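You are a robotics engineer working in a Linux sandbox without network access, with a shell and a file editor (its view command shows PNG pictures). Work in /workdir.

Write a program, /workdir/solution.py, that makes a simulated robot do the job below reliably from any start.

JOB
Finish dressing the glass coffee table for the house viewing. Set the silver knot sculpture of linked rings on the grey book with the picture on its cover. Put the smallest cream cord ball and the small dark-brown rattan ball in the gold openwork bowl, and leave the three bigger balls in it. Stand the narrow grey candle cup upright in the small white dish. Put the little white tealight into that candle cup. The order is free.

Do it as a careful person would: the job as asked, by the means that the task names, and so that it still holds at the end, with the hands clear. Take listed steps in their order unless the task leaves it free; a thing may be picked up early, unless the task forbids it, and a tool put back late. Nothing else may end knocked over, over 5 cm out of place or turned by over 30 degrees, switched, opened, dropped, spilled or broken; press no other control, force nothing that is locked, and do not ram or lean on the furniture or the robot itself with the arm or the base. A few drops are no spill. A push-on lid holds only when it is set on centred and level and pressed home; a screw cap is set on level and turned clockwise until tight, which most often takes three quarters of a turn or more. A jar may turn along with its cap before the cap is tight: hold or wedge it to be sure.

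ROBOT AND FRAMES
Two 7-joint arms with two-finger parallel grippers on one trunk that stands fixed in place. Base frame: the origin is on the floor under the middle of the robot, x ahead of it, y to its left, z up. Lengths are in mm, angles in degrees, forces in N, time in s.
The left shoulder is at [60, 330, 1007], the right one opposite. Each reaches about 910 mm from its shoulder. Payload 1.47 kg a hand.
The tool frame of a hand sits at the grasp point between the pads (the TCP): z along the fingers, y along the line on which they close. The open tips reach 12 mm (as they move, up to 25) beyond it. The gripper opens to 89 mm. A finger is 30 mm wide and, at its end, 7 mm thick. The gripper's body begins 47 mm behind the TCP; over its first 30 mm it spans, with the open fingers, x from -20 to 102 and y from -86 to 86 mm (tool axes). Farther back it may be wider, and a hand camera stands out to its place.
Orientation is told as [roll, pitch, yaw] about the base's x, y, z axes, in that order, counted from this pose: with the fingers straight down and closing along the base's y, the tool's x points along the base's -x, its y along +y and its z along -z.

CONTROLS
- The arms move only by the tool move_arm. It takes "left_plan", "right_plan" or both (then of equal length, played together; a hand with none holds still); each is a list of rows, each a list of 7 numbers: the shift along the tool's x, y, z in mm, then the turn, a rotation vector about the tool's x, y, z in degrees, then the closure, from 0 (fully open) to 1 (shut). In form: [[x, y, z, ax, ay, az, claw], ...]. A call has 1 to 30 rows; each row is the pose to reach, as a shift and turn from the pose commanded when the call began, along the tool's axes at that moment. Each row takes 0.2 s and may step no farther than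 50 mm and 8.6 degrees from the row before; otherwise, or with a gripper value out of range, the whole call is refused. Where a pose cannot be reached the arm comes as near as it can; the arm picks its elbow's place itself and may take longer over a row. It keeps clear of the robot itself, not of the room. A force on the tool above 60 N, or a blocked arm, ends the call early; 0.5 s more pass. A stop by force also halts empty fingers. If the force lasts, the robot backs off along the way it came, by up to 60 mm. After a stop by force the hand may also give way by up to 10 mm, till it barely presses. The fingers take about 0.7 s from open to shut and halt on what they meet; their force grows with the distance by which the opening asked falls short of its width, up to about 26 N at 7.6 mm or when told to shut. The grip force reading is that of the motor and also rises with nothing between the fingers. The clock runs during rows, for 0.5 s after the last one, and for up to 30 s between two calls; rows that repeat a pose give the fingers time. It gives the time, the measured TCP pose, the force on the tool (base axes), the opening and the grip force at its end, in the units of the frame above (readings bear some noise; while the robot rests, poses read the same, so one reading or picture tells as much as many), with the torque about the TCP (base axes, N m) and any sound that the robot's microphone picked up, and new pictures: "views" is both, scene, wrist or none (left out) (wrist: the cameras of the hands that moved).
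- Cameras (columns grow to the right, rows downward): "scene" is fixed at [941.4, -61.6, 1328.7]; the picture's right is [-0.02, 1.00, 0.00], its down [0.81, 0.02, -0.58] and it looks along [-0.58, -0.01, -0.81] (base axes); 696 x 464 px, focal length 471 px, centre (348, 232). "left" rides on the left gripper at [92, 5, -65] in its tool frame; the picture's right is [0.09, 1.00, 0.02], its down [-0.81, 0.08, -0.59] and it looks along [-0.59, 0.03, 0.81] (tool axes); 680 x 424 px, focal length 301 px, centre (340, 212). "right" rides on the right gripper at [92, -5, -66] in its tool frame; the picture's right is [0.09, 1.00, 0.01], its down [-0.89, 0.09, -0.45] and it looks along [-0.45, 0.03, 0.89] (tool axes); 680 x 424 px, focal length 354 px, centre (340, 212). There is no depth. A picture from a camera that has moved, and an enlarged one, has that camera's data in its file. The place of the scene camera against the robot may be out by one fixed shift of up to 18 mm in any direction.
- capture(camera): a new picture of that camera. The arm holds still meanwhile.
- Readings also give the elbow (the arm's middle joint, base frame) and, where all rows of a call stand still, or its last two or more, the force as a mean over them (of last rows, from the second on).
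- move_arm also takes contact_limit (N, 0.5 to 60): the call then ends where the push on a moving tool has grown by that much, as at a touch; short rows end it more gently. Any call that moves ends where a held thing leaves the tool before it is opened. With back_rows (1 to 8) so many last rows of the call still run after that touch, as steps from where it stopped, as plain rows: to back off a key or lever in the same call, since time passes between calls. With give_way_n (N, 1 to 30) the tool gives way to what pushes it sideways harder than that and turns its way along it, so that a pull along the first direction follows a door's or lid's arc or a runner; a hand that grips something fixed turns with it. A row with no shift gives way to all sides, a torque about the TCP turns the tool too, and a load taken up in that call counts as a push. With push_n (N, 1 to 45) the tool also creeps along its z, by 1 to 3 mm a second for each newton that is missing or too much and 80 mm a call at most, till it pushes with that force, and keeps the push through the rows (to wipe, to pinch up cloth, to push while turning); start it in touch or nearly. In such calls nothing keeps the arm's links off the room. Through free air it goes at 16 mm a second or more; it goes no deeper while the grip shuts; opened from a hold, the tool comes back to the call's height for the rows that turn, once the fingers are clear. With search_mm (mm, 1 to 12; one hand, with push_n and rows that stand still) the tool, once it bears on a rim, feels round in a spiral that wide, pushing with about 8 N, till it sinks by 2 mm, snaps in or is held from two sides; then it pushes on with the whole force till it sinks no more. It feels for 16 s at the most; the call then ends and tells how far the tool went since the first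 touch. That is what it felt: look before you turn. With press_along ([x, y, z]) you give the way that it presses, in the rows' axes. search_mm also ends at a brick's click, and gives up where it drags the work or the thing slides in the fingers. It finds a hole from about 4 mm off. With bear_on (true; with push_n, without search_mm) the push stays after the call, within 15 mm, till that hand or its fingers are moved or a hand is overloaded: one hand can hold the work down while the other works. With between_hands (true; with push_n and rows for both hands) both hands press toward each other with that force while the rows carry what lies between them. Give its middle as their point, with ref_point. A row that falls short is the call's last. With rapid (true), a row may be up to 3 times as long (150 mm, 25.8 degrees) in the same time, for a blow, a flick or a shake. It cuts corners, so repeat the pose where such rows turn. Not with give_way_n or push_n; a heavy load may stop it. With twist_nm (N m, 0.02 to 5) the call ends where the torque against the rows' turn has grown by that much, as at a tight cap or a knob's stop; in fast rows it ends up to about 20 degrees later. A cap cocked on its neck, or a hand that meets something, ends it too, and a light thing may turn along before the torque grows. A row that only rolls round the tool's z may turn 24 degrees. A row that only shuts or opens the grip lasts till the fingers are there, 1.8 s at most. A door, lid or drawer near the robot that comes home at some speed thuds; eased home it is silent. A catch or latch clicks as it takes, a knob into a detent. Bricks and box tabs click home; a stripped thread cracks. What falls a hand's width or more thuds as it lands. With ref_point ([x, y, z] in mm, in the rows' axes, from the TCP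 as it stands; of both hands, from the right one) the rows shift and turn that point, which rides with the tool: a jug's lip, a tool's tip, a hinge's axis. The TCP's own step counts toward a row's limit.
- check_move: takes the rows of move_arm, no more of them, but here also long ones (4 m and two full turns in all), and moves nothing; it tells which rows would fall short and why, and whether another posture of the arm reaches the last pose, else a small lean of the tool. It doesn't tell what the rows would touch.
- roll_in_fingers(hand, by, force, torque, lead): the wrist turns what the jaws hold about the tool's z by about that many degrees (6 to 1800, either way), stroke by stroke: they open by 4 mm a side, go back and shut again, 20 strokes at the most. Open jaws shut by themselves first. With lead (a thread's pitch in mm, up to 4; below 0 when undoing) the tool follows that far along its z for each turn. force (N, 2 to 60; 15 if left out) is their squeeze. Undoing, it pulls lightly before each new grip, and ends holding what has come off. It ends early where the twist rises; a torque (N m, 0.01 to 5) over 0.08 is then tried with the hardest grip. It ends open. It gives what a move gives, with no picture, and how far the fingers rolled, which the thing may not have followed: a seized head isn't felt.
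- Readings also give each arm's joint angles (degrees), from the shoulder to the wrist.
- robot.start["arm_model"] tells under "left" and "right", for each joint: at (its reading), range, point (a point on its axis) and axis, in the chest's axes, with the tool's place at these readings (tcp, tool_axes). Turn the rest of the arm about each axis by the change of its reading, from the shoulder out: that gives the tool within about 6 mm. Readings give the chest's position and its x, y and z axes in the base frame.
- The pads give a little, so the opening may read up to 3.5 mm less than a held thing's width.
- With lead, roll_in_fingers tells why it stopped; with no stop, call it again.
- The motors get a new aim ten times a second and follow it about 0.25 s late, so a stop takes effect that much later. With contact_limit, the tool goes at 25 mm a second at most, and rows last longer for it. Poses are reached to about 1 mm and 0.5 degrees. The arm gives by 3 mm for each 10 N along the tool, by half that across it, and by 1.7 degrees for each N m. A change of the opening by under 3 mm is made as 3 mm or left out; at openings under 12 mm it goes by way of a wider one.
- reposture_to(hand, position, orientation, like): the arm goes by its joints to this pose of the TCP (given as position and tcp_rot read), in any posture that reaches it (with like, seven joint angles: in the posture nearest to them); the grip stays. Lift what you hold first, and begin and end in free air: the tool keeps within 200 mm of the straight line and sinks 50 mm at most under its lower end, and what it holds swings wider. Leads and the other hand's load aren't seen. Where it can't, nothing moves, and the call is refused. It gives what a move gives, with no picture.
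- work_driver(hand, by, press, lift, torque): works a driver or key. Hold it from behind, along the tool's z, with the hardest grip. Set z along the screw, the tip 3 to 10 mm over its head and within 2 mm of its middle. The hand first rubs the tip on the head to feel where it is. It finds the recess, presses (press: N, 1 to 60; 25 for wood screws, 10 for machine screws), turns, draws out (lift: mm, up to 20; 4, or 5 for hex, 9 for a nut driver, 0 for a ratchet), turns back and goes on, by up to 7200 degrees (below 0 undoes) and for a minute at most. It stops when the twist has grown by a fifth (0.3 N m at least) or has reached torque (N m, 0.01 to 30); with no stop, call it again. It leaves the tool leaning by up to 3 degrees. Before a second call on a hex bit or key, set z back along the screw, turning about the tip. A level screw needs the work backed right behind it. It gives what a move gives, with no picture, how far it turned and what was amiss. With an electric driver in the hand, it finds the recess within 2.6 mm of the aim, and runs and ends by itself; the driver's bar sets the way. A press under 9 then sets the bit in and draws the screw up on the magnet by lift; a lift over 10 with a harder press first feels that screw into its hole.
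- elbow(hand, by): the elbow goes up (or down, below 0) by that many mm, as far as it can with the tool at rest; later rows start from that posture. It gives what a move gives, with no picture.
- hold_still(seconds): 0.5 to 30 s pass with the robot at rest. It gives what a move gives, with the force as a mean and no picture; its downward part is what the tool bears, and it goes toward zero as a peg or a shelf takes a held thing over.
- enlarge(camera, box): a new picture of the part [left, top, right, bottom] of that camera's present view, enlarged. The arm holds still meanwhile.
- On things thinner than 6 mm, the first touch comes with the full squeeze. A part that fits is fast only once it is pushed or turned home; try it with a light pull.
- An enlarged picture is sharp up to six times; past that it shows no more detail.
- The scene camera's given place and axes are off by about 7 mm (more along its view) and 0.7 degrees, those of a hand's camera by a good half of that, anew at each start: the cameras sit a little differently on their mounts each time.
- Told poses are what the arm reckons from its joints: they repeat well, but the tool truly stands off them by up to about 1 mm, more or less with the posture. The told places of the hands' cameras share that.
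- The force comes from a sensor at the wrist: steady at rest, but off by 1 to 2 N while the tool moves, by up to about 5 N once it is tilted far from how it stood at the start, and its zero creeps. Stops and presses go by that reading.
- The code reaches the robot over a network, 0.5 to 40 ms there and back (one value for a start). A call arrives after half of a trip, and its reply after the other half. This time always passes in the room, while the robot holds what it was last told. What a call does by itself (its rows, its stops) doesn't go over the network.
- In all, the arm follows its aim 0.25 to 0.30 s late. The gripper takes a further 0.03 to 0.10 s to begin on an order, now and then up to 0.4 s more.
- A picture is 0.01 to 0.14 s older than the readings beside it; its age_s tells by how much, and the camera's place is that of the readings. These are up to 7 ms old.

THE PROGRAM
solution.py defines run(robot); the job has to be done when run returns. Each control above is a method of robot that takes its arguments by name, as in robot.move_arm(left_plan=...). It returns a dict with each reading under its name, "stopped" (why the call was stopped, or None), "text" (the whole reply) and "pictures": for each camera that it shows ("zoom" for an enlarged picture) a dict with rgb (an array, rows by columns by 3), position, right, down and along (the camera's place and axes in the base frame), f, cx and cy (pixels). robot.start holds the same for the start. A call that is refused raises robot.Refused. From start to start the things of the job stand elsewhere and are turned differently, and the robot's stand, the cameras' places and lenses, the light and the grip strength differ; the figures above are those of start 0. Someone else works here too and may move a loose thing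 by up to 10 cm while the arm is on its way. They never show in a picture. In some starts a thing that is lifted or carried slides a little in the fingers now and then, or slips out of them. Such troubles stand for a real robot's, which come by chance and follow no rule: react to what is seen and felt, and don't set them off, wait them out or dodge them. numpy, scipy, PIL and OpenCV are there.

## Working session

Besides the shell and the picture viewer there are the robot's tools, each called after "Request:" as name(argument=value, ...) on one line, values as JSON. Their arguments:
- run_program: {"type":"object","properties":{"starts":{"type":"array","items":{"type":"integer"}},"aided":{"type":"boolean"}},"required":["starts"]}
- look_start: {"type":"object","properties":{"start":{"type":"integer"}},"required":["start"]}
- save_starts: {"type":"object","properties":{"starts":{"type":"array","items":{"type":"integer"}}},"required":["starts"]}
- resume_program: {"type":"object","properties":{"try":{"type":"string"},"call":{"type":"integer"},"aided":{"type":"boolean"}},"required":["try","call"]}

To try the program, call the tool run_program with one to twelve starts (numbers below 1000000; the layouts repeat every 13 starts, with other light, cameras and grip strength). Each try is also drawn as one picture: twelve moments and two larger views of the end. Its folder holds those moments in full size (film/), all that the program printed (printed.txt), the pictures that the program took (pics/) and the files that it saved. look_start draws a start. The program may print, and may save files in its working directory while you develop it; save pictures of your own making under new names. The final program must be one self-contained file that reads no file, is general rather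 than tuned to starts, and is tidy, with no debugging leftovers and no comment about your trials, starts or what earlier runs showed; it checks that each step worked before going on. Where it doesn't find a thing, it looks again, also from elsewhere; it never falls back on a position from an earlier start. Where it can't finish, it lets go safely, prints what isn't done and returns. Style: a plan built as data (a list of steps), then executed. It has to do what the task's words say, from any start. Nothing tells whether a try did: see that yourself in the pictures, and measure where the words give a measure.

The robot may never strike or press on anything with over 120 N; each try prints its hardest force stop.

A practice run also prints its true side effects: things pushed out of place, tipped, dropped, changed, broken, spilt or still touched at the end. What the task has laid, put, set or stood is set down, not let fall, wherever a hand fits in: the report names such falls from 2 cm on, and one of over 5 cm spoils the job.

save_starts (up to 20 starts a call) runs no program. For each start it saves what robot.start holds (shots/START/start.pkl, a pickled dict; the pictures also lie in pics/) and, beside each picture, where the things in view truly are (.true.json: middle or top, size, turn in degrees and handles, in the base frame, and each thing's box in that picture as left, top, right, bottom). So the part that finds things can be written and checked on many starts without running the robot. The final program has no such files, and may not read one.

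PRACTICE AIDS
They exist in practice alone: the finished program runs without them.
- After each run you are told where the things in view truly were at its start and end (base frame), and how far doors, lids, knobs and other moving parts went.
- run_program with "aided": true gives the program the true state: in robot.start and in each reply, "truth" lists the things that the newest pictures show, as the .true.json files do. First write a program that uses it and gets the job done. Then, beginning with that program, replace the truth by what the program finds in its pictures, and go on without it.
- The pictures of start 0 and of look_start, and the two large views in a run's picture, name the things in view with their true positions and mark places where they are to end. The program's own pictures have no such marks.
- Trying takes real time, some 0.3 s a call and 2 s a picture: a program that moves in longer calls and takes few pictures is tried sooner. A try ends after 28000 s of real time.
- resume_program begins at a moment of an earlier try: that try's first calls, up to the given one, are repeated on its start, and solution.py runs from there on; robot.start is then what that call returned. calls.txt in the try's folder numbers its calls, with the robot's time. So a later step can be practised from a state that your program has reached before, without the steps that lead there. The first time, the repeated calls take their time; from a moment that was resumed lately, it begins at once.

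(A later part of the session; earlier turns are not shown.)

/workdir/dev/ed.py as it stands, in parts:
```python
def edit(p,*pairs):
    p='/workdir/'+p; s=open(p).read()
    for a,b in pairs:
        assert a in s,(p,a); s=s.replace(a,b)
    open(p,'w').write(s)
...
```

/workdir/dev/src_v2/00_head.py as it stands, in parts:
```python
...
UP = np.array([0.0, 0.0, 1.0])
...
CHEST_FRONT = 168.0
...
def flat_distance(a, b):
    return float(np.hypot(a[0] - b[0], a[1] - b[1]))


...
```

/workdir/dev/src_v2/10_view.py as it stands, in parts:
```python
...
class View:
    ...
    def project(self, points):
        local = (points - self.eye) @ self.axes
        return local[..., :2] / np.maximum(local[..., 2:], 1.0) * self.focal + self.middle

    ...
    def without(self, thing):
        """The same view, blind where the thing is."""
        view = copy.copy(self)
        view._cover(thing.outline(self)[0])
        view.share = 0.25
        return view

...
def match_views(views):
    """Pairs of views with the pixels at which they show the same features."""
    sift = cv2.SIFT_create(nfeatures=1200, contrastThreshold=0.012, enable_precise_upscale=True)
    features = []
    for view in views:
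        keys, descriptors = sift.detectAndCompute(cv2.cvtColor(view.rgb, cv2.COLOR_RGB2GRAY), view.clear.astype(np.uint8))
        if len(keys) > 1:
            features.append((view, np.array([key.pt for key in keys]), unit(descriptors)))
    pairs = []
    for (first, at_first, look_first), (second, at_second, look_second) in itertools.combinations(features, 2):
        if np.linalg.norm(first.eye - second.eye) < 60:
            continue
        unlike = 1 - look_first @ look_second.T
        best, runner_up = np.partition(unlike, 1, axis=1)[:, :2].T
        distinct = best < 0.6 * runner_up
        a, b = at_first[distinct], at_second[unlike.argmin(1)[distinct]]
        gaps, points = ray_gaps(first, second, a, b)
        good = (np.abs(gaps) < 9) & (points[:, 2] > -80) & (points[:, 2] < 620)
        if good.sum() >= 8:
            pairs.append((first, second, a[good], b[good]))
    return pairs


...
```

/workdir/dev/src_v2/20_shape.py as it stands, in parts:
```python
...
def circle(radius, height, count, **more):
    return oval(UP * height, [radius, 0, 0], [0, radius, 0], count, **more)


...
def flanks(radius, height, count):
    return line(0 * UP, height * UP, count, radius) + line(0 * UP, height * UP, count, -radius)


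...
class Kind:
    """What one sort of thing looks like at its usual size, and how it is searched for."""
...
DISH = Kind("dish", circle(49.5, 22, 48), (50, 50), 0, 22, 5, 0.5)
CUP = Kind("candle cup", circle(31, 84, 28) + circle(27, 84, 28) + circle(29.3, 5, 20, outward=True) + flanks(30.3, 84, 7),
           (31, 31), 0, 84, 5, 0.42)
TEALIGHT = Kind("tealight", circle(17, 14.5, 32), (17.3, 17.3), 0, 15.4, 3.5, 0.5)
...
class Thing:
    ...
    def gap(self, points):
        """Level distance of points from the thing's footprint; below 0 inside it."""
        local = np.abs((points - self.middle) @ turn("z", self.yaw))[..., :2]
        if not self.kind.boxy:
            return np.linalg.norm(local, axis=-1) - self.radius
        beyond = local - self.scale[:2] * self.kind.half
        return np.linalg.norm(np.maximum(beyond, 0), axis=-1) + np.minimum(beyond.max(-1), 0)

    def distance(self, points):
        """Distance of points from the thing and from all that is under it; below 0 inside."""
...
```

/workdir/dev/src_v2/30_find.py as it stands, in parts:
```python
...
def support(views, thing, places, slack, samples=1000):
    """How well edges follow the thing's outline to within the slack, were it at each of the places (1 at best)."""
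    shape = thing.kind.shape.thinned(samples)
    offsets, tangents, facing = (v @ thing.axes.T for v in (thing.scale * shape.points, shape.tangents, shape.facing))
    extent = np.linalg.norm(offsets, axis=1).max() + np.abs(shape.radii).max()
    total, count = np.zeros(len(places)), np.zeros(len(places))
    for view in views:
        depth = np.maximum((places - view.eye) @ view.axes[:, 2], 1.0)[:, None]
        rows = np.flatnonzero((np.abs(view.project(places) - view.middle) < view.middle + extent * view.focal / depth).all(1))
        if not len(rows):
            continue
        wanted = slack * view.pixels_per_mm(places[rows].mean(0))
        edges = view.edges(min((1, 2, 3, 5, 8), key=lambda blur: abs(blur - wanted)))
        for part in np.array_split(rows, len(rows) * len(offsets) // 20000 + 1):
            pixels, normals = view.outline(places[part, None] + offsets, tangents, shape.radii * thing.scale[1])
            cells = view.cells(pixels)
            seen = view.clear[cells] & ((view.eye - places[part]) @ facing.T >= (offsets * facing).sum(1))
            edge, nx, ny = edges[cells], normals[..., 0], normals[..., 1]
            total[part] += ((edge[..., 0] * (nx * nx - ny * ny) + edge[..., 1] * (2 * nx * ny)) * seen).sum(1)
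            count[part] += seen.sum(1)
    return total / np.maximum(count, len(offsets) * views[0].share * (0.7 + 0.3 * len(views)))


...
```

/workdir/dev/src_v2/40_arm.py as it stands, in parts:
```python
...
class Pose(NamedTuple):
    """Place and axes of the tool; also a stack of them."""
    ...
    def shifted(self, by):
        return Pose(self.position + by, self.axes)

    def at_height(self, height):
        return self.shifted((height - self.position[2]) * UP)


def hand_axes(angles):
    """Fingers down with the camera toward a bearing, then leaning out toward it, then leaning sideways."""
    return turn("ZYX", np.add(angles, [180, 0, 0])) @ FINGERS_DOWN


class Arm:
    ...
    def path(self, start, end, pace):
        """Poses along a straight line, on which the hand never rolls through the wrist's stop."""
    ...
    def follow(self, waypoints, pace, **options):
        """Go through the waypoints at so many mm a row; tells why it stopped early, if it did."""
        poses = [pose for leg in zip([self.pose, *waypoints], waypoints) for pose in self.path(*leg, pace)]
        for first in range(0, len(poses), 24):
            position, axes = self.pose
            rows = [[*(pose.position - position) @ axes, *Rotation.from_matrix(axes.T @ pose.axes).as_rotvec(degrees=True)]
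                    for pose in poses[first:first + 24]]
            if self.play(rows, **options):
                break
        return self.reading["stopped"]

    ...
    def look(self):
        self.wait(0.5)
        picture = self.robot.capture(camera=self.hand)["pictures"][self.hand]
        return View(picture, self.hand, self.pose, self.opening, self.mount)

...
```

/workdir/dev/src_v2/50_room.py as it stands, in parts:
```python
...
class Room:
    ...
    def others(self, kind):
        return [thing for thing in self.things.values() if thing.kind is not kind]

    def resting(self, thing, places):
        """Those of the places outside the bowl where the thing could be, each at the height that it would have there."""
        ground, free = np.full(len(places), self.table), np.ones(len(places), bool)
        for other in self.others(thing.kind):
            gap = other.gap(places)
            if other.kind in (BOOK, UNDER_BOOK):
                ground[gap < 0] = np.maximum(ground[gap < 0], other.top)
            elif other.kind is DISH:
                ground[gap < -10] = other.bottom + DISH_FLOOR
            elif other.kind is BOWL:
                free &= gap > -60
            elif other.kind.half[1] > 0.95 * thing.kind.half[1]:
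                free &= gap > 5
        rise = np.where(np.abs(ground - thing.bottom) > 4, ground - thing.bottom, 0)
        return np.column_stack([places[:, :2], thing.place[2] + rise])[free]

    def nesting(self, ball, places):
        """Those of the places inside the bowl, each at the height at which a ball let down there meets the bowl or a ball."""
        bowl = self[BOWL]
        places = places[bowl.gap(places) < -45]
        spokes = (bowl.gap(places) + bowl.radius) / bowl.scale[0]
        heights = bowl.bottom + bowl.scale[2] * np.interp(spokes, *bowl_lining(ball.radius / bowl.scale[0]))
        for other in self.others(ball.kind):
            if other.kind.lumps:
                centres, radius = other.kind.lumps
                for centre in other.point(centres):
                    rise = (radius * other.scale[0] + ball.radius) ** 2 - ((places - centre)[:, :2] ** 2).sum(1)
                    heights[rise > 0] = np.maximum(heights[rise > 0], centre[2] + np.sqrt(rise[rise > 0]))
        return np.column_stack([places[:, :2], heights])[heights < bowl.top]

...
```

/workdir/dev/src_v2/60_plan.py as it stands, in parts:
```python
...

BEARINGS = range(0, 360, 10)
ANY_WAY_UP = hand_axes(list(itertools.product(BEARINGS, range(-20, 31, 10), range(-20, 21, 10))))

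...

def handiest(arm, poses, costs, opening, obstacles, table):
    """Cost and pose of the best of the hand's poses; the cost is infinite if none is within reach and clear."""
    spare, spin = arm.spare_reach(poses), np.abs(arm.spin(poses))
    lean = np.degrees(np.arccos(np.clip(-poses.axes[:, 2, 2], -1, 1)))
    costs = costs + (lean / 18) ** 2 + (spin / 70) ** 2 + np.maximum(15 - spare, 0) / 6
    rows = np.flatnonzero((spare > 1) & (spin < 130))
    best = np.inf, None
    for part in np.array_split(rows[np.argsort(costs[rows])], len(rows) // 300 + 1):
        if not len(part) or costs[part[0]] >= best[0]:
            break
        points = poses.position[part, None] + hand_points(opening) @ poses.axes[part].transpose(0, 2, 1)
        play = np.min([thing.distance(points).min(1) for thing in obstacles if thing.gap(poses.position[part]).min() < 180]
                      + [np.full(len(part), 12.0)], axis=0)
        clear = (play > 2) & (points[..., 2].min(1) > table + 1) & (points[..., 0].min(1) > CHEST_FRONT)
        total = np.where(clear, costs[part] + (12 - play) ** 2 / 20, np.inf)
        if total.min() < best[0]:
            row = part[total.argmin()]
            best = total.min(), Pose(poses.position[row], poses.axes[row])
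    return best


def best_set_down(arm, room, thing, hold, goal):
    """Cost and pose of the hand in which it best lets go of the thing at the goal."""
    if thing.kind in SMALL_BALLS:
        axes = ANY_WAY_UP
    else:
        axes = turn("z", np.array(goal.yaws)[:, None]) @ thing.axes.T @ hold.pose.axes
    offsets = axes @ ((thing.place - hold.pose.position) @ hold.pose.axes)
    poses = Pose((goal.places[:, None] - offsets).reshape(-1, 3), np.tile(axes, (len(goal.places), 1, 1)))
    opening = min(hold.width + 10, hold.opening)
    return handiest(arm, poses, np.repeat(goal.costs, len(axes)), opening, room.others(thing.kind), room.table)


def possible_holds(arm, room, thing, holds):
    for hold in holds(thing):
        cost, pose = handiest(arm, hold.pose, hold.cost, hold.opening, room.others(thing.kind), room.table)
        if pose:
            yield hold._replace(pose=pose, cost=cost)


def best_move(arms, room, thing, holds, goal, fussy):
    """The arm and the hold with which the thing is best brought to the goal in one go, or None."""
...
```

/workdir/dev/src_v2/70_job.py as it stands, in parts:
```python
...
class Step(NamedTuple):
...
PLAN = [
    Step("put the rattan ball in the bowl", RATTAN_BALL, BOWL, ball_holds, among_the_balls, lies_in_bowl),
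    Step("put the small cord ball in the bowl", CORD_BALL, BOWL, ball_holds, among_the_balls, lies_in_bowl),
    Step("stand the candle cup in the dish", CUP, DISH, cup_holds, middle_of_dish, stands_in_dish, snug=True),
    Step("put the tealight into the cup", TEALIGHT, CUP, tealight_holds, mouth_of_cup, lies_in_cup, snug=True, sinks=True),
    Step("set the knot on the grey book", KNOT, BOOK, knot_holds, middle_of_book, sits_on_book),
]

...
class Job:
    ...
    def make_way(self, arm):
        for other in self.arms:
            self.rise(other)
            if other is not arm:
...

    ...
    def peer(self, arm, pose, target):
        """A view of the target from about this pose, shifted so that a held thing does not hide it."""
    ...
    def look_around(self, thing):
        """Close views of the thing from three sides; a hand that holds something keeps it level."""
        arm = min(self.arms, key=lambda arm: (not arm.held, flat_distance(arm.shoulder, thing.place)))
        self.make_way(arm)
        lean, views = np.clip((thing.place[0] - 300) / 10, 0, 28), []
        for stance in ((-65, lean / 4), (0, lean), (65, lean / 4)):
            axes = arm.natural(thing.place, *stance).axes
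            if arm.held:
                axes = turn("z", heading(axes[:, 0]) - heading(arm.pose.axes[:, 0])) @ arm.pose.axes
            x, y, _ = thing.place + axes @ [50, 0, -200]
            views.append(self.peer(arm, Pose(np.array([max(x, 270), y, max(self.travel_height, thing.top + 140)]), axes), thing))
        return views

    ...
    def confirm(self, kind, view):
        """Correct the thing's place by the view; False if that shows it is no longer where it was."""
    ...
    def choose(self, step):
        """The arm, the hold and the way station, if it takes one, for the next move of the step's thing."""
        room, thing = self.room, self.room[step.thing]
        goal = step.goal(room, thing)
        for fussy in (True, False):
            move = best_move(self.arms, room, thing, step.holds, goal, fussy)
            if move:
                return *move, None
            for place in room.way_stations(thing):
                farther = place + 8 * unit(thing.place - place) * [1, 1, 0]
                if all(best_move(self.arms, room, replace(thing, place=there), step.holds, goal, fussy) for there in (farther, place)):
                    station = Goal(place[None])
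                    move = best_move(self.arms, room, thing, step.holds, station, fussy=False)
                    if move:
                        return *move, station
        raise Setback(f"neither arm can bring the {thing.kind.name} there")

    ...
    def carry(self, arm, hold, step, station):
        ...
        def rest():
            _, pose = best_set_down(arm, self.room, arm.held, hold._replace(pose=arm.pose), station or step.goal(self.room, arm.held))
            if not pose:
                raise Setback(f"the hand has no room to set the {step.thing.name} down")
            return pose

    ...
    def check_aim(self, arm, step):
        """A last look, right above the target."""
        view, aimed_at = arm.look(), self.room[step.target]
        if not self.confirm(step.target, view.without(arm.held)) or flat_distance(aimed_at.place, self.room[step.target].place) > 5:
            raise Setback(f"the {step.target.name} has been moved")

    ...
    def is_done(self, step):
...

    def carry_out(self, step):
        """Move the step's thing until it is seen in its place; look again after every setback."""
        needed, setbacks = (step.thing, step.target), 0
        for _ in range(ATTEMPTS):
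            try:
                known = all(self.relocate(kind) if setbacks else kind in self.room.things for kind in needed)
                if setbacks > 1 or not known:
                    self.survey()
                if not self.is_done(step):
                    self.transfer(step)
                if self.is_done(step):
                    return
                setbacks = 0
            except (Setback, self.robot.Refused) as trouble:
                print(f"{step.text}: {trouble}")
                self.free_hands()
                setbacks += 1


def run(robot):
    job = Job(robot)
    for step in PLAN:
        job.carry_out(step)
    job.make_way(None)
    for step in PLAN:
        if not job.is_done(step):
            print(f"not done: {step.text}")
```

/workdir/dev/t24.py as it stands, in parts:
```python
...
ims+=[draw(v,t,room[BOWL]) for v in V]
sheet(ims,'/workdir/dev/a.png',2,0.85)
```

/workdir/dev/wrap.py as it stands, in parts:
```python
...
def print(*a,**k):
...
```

```bash
cd /workdir && cat dev/ed.py && awk 'length>120 {print FILENAME": "FNR": "length}' src/*.py; python -m pyflakes dev/sol.py 2>&1 | head; cat dev/sum2.py; ls runs | tail -15; ls runs/022_start116
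```

```text
def edit(p,*pairs):
    p='/workdir/'+p; s=open(p).read()
    for a,b in pairs:
        assert a in s,(p,a); s=s.replace(a,b)
    open(p,'w').write(s)
def between(p,a,b,new):
    p='/workdir/'+p; s=open(p).read(); i=s.index(a); j=s.index(b,i) if b else len(s); open(p,'w').write(s[:i]+new+s[j:])
src/10_view.py: 119: 122
src/20_shape.py: 100: 123
src/30_find.py: 13: 126
src/40_arm.py: 90: 123
src/50_room.py: 30: 121
src/50_room.py: 46: 126
src/60_plan.py: 92: 123
src/60_plan.py: 123: 121
src/70_job.py: 20: 123
src/70_job.py: 94: 129
src/70_job.py: 127: 135
src/70_job.py: 157: 134
src/70_job.py: 180: 132
python3.13: No module named pyflakes
import glob,re,sys,numpy as np
for d in sorted(glob.glob(f'/workdir/runs/{sys.argv[1]}*')):
    o=[]; s=int(d.split('start')[1]); z=0
    for l in open(d+'/log.txt'):
        n=l.split()[0] if l.split() else ''; l1=re.sub(r' +',' ',l).strip()
        if 'CHOOSE' in l: o.append('|'+l.split()[4][:3]+('' if l1.endswith('None') else '*')+('(%s)'%l.split()[3] if float(l.split()[3][:-1])>5 else ''))
        if ' rest ' in l: z=float(re.search(r'\[(.*?)\]',l)[1].split()[2])
        if 'stop:' in l: o.append('%+.0f'%(float(re.search(r'\(\[(.*?)\]',l)[1].split(',')[2])-z))
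        m=re.search(r'TRUTH (moved|slid) (.*?) \[(.*?)\]',l)
        if m:
            v=np.array(m[3].split(),float)
            if m[2]=='tealight' and v[2]<-55: o.append('drop:'+l.split()[-1])
            elif np.linalg.norm(v)>(12 if m[1]=='moved' and 'ball' in m[2] else 5): o.append('<%s %s %s %s>'%(n,m[1],m[2][-10:],v.round().astype(int).tolist()))
        if re.search('PRINT|!!|REFUSED|Error|UNCONF',l) and 'thud' not in l: o.append('{%s %s}'%(n,l1.split(': ')[-1][-60:] if 'PRINT' in l else l1[9:70]))
    print(s,'L%d'%(s%13),*o)
020_start61
021_start56
021_start61
022_start104
022_start105
022_start106
022_start107
022_start108
022_start109
022_start110
022_start111
022_start112
022_start114
022_start115
022_start116
calls.txt
film
film.png
log.txt
pics
printed.txt
solution.py
views.pkl
```

```bash
cd /workdir && cat > dev/e_tidy.py <<'EOF'
import sys; sys.path.insert(0,'/workdir/dev')
from ed import *
edit('src/10_view.py',
('''        keys, descriptors = sift.detectAndCompute(cv2.cvtColor(view.rgb, cv2.COLOR_RGB2GRAY), view.clear.astype(np.uint8))
''','''        grey = cv2.cvtColor(view.rgb, cv2.COLOR_RGB2GRAY)
        keys, descriptors = sift.detectAndCompute(grey, view.clear.astype(np.uint8))
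'''))
edit('src/20_shape.py',
('''CUP = Kind("candle cup", circle(31, 84, 28) + circle(27, 84, 28) + circle(29.3, 5, 20, outward=True) + flanks(30.3, 84, 7),
           (31, 31), 0, 84, 5, 0.42)''',
'''CUP = Kind("candle cup", circle(31, 84, 28) + circle(27, 84, 28) + circle(29.3, 5, 20, outward=True)
           + flanks(30.3, 84, 7), (31, 31), 0, 84, 5, 0.42)'''))
edit('src/30_find.py',
('''        rows = np.flatnonzero((np.abs(view.project(places) - view.middle) < view.middle + extent * view.focal / depth).all(1))
''','''        beyond_border = np.abs(view.project(places) - view.middle) - view.middle
        rows = np.flatnonzero((beyond_border < extent * view.focal / depth).all(1))
'''))
edit('src/40_arm.py',
('''            position, axes = self.pose
            rows = [[*(pose.position - position) @ axes, *Rotation.from_matrix(axes.T @ pose.axes).as_rotvec(degrees=True)]
                    for pose in poses[first:first + 24]]
            if self.play(rows, **options):
''','''            if self.play([self.pose.row_to(pose) for pose in poses[first:first + 24]], **options):
'''),
('''        return self.shifted((height - self.position[2]) * UP)
''','''        return self.shifted((height - self.position[2]) * UP)

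    def row_to(self, other):
        """The shift and the turn to another pose, along the tool's axes."""
        rotation = Rotation.from_matrix(self.axes.T @ other.axes)
        return [*(other.position - self.position) @ self.axes, *rotation.as_rotvec(degrees=True)]
'''))
edit('src/50_room.py',
('"""Those of the places outside the bowl where the thing could be, each at the height that it would have there."""',
 '"""Those of the places outside the bowl where the thing could be, each at the height it would have there."""'),
('"""Those of the places inside the bowl, each at the height at which a ball let down there meets the bowl or a ball."""',
 '"""Those of the places inside the bowl, each at the height where a ball let down meets the bowl or a ball."""'))
edit('src/60_plan.py',
('def handiest(arm, poses, costs, opening, obstacles, table):','def handiest(arm, poses, costs, opening, obstacles, table, margin=2.0):'),
('''        play = np.min([thing.distance(points).min(1) for thing in obstacles if thing.gap(poses.position[part]).min() < 180]
                      + [np.full(len(part), 12.0)], axis=0)
        clear = (play > 2) & (points[..., 2].min(1) > table + 1) & (points[..., 0].min(1) > CHEST_FRONT)
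''','''        nearby = [thing for thing in obstacles if thing.gap(poses.position[part]).min() < 180]
        play = np.min([thing.distance(points).min(1) for thing in nearby] + [np.full(len(part), 12.0)], axis=0)
        clear = (play > margin) & (points[..., 2].min(1) > table + margin - 1) & (points[..., 0].min(1) > CHEST_FRONT)
'''),
('def best_set_down(arm, room, thing, hold, goal):','def best_set_down(arm, room, thing, hold, goal, margin=2.0):'),
('''    opening = min(hold.width + 10, hold.opening)
    return handiest(arm, poses, np.repeat(goal.costs, len(axes)), opening, room.others(thing.kind), room.table)
''','''    costs, opening = np.repeat(goal.costs, len(axes)), min(hold.width + 10, hold.opening)
    return handiest(arm, poses, costs, opening, room.others(thing.kind), room.table, margin)
'''),
('''    Step("put the tealight into the cup", TEALIGHT, CUP, tealight_holds, mouth_of_cup, lies_in_cup, snug=True, sinks=True),
''','''    Step("put the tealight into the cup", TEALIGHT, CUP, tealight_holds, mouth_of_cup, lies_in_cup,
         snug=True, sinks=True),
'''))
edit('src/70_job.py',
('''            views.append(self.peer(arm, Pose(np.array([max(x, 270), y, max(self.travel_height, thing.top + 140)]), axes), thing))
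''','''            position = np.array([max(x, 270), y, max(self.travel_height, thing.top + 140)])
            views.append(self.peer(arm, Pose(position, axes), thing))
'''),
('''                if all(best_move(self.arms, room, replace(thing, place=there), step.holds, goal, fussy) for there in (farther, place)):
''','''                if all(best_move(self.arms, room, replace(thing, place=there), step.holds, goal, fussy)
                       for there in (farther, place)):
'''),
('''            _, pose = best_set_down(arm, self.room, arm.held, hold._replace(pose=arm.pose), station or step.goal(self.room, arm.held))
''','''            goal = station or step.goal(self.room, arm.held)
            _, pose = best_set_down(arm, self.room, arm.held, hold._replace(pose=arm.pose), goal, 0 if station else 2)
'''),
('''        view, aimed_at = arm.look(), self.room[step.target]
        if not self.confirm(step.target, view.without(arm.held)) or flat_distance(aimed_at.place, self.room[step.target].place) > 5:
''','''        view, aimed_at = arm.look().without(arm.held), self.room[step.target].place
        if not self.confirm(step.target, view) or flat_distance(aimed_at, self.room[step.target].place) > 5:
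'''),
('''                setbacks += 1


def run(robot):
    job = Job(robot)
    for step in PLAN:
        job.carry_out(step)
    job.make_way(None)
''','''                setbacks += 1

    def withdraw(self):
        try:
            self.make_way(None)
        except self.robot.Refused as trouble:
            print(f"the hands stay above the table: {trouble}")


def run(robot):
    job = Job(robot)
    for step in PLAN + PLAN:  # the second round mends what has been disturbed meanwhile
        if not job.is_done(step):
            job.carry_out(step)
    job.withdraw()
'''))
EOF
grep -n "^# ----" src/60_plan.py src/70_job.py; sed -n 120,124p src/60_plan.py; sed -n 18,21p src/70_job.py
```

```text
src/60_plan.py:3:# ---------------------------------------------------------------- choosing grips and ways to set things down
src/70_job.py:3:# ---------------------------------------------------------------- the plan
src/70_job.py:31:# ---------------------------------------------------------------- carrying it out

def best_move(arms, room, thing, holds, goal, fussy):
    """The arm and the hold with which the thing is best brought to the goal in one go, or None."""
    options = [(arm, hold) for arm in arms for hold in possible_holds(arm, room, thing, holds) if hold.good or not fussy]
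    least, best = np.inf, None
    Step("put the small cord ball in the bowl", CORD_BALL, BOWL, ball_holds, among_the_balls, lies_in_bowl),
    Step("stand the candle cup in the dish", CUP, DISH, cup_holds, middle_of_dish, stands_in_dish, snug=True),
    Step("put the tealight into the cup", TEALIGHT, CUP, tealight_holds, mouth_of_cup, lies_in_cup, snug=True, sinks=True),
    Step("set the knot on the grey book", KNOT, BOOK, knot_holds, middle_of_book, sits_on_book),
```

```bash
cd /workdir && python dev/e_tidy.py && python - <<'EOF'
import sys; sys.path.insert(0,'/workdir/dev')
from ed import *
edit('src/60_plan.py',
('margin=2.0','margin=MARGIN'),
('BEARINGS = range(0, 360, 10)\n','MARGIN = 2.0  # the least gap between the hand and anything that it is not to touch\nBEARINGS = range(0, 360, 10)\n'),
('''    options = [(arm, hold) for arm in arms for hold in possible_holds(arm, room, thing, holds) if hold.good or not fussy]
''','''    options = [(arm, hold) for arm in arms for hold in possible_holds(arm, room, thing, holds)
               if hold.good or not fussy]
'''))
edit('src/70_job.py',
('''            goal = station or step.goal(self.room, arm.held)
            _, pose = best_set_down(arm, self.room, arm.held, hold._replace(pose=arm.pose), goal, 0 if station else 2)
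''','''            goal, margin = (station, 0.0) if station else (step.goal(self.room, arm.held), MARGIN)
            _, pose = best_set_down(arm, self.room, arm.held, hold._replace(pose=arm.pose), goal, margin)
'''))
EOF
sh dev/build.sh && cp dev/sol.py solution.py && awk 'length>120 {print FILENAME": "FNR": "length}' solution.py
python - <<'EOF'
import ast,re,collections
s=open('/workdir/solution.py').read(); t=ast.parse(s)
names=set()
for n in ast.walk(t):
    if isinstance(n,(ast.FunctionDef,ast.ClassDef)): names.add(n.name)
    if isinstance(n,ast.Name) and isinstance(n.ctx,ast.Store): names.add(n.id)
    if isinstance(n,ast.Attribute) and isinstance(n.ctx,ast.Store): names.add(n.attr)
    if isinstance(n,ast.alias): names.add(n.asname or n.name)
    if isinstance(n,ast.arg): names.add(n.arg)
c=collections.Counter(re.findall(r'\w+',s))
print([n for n in names if c[n]<2])
for f in ast.walk(t):
    if isinstance(f,ast.FunctionDef):
        used={n.id for n in ast.walk(f) if isinstance(n,ast.Name) and isinstance(n.ctx,ast.Load)}
        un=[a.arg for a in f.args.args if a.arg not in used and a.arg!='self']+[n.id for n in ast.walk(f) if isinstance(n,ast.Name) and isinstance(n.ctx,ast.Store) and n.id not in used and n.id!='_']
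        if un: print(f.name,un)
EOF
```

```text
solution.py: 917: 123
solution.py: 948: 121
solution.py: 975: 123
solution.py: 1049: 129
solution.py: 1082: 135
solution.py: 1112: 134
solution.py: 1135: 132
['__add__', '__getitem__', 'run']
middle_of_dish ['cup']
mouth_of_cup ['tealight']
middle_of_book ['knot']Traceback (most recent call last):
  File "/workdir/dev/e_tidy.py", line 38, in <module>
    edit('src/60_plan.py',
    ~~~~^^^^^^^^^^^^^^^^^^
    ('def handiest(arm, poses, costs, opening, obstacles, table):','def handiest(arm, poses, costs, opening, obstacles, table, margin=2.0):'),
    ^^^^^^^^^^^^^^^^^^^^^^^^^^^^^^^^^^^^^^^^^^^^^^^^^^^^^^^^^^^^^^^^^^^^^^^^^^^^^^^^^^^^^^^^^^^^^^^^^^^^^^^^^^^^^^^^^^^^^^^^^^^^^^^^^^^^^^^^^^
    ...<15 lines>...
             snug=True, sinks=True),
             ^^^^^^^^^^^^^^^^^^^^^^^
    '''))
    ^^^^^
  File "/workdir/dev/ed.py", line 4, in edit
    assert a in s,(p,a); s=s.replace(a,b)
           ^^^^^^
AssertionError: ('/workdir/src/60_plan.py', '    Step("put the tealight into the cup", TEALIGHT, CUP, tealight_holds, mouth_of_cup, lies_in_cup, snug=True, sinks=True),\n')
```

```bash
cd /workdir && python - <<'EOF'
s=open('dev/e_tidy.py').read()
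head=s[:s.index("edit('src/10_view.py'")]
rest=s[s.index("edit('src/60_plan.py'"):]
rest=rest.replace("""'''),
('''    Step("put the tealight""","""'''))
edit('src/70_job.py',
('''    Step("put the tealight""")
exec(head+rest)
edit('src/60_plan.py',
('margin=2.0','margin=MARGIN'),
('BEARINGS = range(0, 360, 10)\n','MARGIN = 2.0  # the least gap between the hand and anything that it is not to touch\nBEARINGS = range(0, 360, 10)\n'),
('''    options = [(arm, hold) for arm in arms for hold in possible_holds(arm, room, thing, holds) if hold.good or not fussy]
''','''    options = [(arm, hold) for arm in arms for hold in possible_holds(arm, room, thing, holds)
               if hold.good or not fussy]
'''))
edit('src/70_job.py',
('''            goal = station or step.goal(self.room, arm.held)
            _, pose = best_set_down(arm, self.room, arm.held, hold._replace(pose=arm.pose), goal, 0 if station else 2)
''','''            goal, margin = (station, 0.0) if station else (step.goal(self.room, arm.held), MARGIN)
            _, pose = best_set_down(arm, self.room, arm.held, hold._replace(pose=arm.pose), goal, margin)
'''))
EOF
sh dev/build.sh && cp dev/sol.py solution.py && awk 'length>120 {print FILENAME": "FNR": "length}' solution.py; cat dev/src_v2/*.py | diff - solution.py
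```

```text
193c193,194
<         keys, descriptors = sift.detectAndCompute(cv2.cvtColor(view.rgb, cv2.COLOR_RGB2GRAY), view.clear.astype(np.uint8))
---
>         grey = cv2.cvtColor(view.rgb, cv2.COLOR_RGB2GRAY)
>         keys, descriptors = sift.detectAndCompute(grey, view.clear.astype(np.uint8))
326,327c327,328
< CUP = Kind("candle cup", circle(31, 84, 28) + circle(27, 84, 28) + circle(29.3, 5, 20, outward=True) + flanks(30.3, 84, 7),
<            (31, 31), 0, 84, 5, 0.42)
---
> CUP = Kind("candle cup", circle(31, 84, 28) + circle(27, 84, 28) + circle(29.3, 5, 20, outward=True)
>            + flanks(30.3, 84, 7), (31, 31), 0, 84, 5, 0.42)
433c434,435
<         rows = np.flatnonzero((np.abs(view.project(places) - view.middle) < view.middle + extent * view.focal / depth).all(1))
---
>         beyond_border = np.abs(view.project(places) - view.middle) - view.middle
>         rows = np.flatnonzero((beyond_border < extent * view.focal / depth).all(1))
573a576,580
>     def row_to(self, other):
>         """The shift and the turn to another pose, along the tool's axes."""
>         rotation = Rotation.from_matrix(self.axes.T @ other.axes)
>         return [*(other.position - self.position) @ self.axes, *rotation.as_rotvec(degrees=True)]
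> 
643,646c650
<             position, axes = self.pose
<             rows = [[*(pose.position - position) @ axes, *Rotation.from_matrix(axes.T @ pose.axes).as_rotvec(degrees=True)]
<                     for pose in poses[first:first + 24]]
<             if self.play(rows, **options):
---
>             if self.play([self.pose.row_to(pose) for pose in poses[first:first + 24]], **options):
710c714
<         """Those of the places outside the bowl where the thing could be, each at the height that it would have there."""
---
>         """Those of the places outside the bowl where the thing could be, each at the height it would have there."""
726c730
<         """Those of the places inside the bowl, each at the height at which a ball let down there meets the bowl or a ball."""
---
>         """Those of the places inside the bowl, each at the height where a ball let down meets the bowl or a ball."""
825a830
> MARGIN = 2.0  # the least gap between the hand and anything that it is not to touch
902c907
< def handiest(arm, poses, costs, opening, obstacles, table):
---
> def handiest(arm, poses, costs, opening, obstacles, table, margin=MARGIN):
913,915c918,920
<         play = np.min([thing.distance(points).min(1) for thing in obstacles if thing.gap(poses.position[part]).min() < 180]
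<                       + [np.full(len(part), 12.0)], axis=0)
<         clear = (play > 2) & (points[..., 2].min(1) > table + 1) & (points[..., 0].min(1) > CHEST_FRONT)
---
>         nearby = [thing for thing in obstacles if thing.gap(poses.position[part]).min() < 180]
>         play = np.min([thing.distance(points).min(1) for thing in nearby] + [np.full(len(part), 12.0)], axis=0)
>         clear = (play > margin) & (points[..., 2].min(1) > table + margin - 1) & (points[..., 0].min(1) > CHEST_FRONT)
923c928
< def best_set_down(arm, room, thing, hold, goal):
---
> def best_set_down(arm, room, thing, hold, goal, margin=MARGIN):
931,932c936,937
<     opening = min(hold.width + 10, hold.opening)
<     return handiest(arm, poses, np.repeat(goal.costs, len(axes)), opening, room.others(thing.kind), room.table)
---
>     costs, opening = np.repeat(goal.costs, len(axes)), min(hold.width + 10, hold.opening)
>     return handiest(arm, poses, costs, opening, room.others(thing.kind), room.table, margin)
944c949,950
<     options = [(arm, hold) for arm in arms for hold in possible_holds(arm, room, thing, holds) if hold.good or not fussy]
---
>     options = [(arm, hold) for arm in arms for hold in possible_holds(arm, room, thing, holds)
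>                if hold.good or not fussy]
971c977,978
<     Step("put the tealight into the cup", TEALIGHT, CUP, tealight_holds, mouth_of_cup, lies_in_cup, snug=True, sinks=True),
---
>     Step("put the tealight into the cup", TEALIGHT, CUP, tealight_holds, mouth_of_cup, lies_in_cup,
>          snug=True, sinks=True),
1045c1052,1053
<             views.append(self.peer(arm, Pose(np.array([max(x, 270), y, max(self.travel_height, thing.top + 140)]), axes), thing))
---
>             position = np.array([max(x, 270), y, max(self.travel_height, thing.top + 140)])
>             views.append(self.peer(arm, Pose(position, axes), thing))
1078c1086,1087
<                 if all(best_move(self.arms, room, replace(thing, place=there), step.holds, goal, fussy) for there in (farther, place)):
---
>                 if all(best_move(self.arms, room, replace(thing, place=there), step.holds, goal, fussy)
>                        for there in (farther, place)):
1108c1117,1118
<             _, pose = best_set_down(arm, self.room, arm.held, hold._replace(pose=arm.pose), station or step.goal(self.room, arm.held))
---
>             goal, margin = (station, 0.0) if station else (step.goal(self.room, arm.held), MARGIN)
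>             _, pose = best_set_down(arm, self.room, arm.held, hold._replace(pose=arm.pose), goal, margin)
1130,1131c1140,1141
<         view, aimed_at = arm.look(), self.room[step.target]
<         if not self.confirm(step.target, view.without(arm.held)) or flat_distance(aimed_at.place, self.room[step.target].place) > 5:
---
>         view, aimed_at = arm.look().without(arm.held), self.room[step.target].place
>         if not self.confirm(step.target, view) or flat_distance(aimed_at, self.room[step.target].place) > 5:
1223a1234,1239
>     def withdraw(self):
>         try:
>             self.make_way(None)
>         except self.robot.Refused as trouble:
>             print(f"the hands stay above the table: {trouble}")
> 
1227,1229c1243,1246
<     for step in PLAN:
<         job.carry_out(step)
<     job.make_way(None)
---
>     for step in PLAN + PLAN:  # the second round mends what has been disturbed meanwhile
>         if not job.is_done(step):
>             job.carry_out(step)
>     job.withdraw()
```

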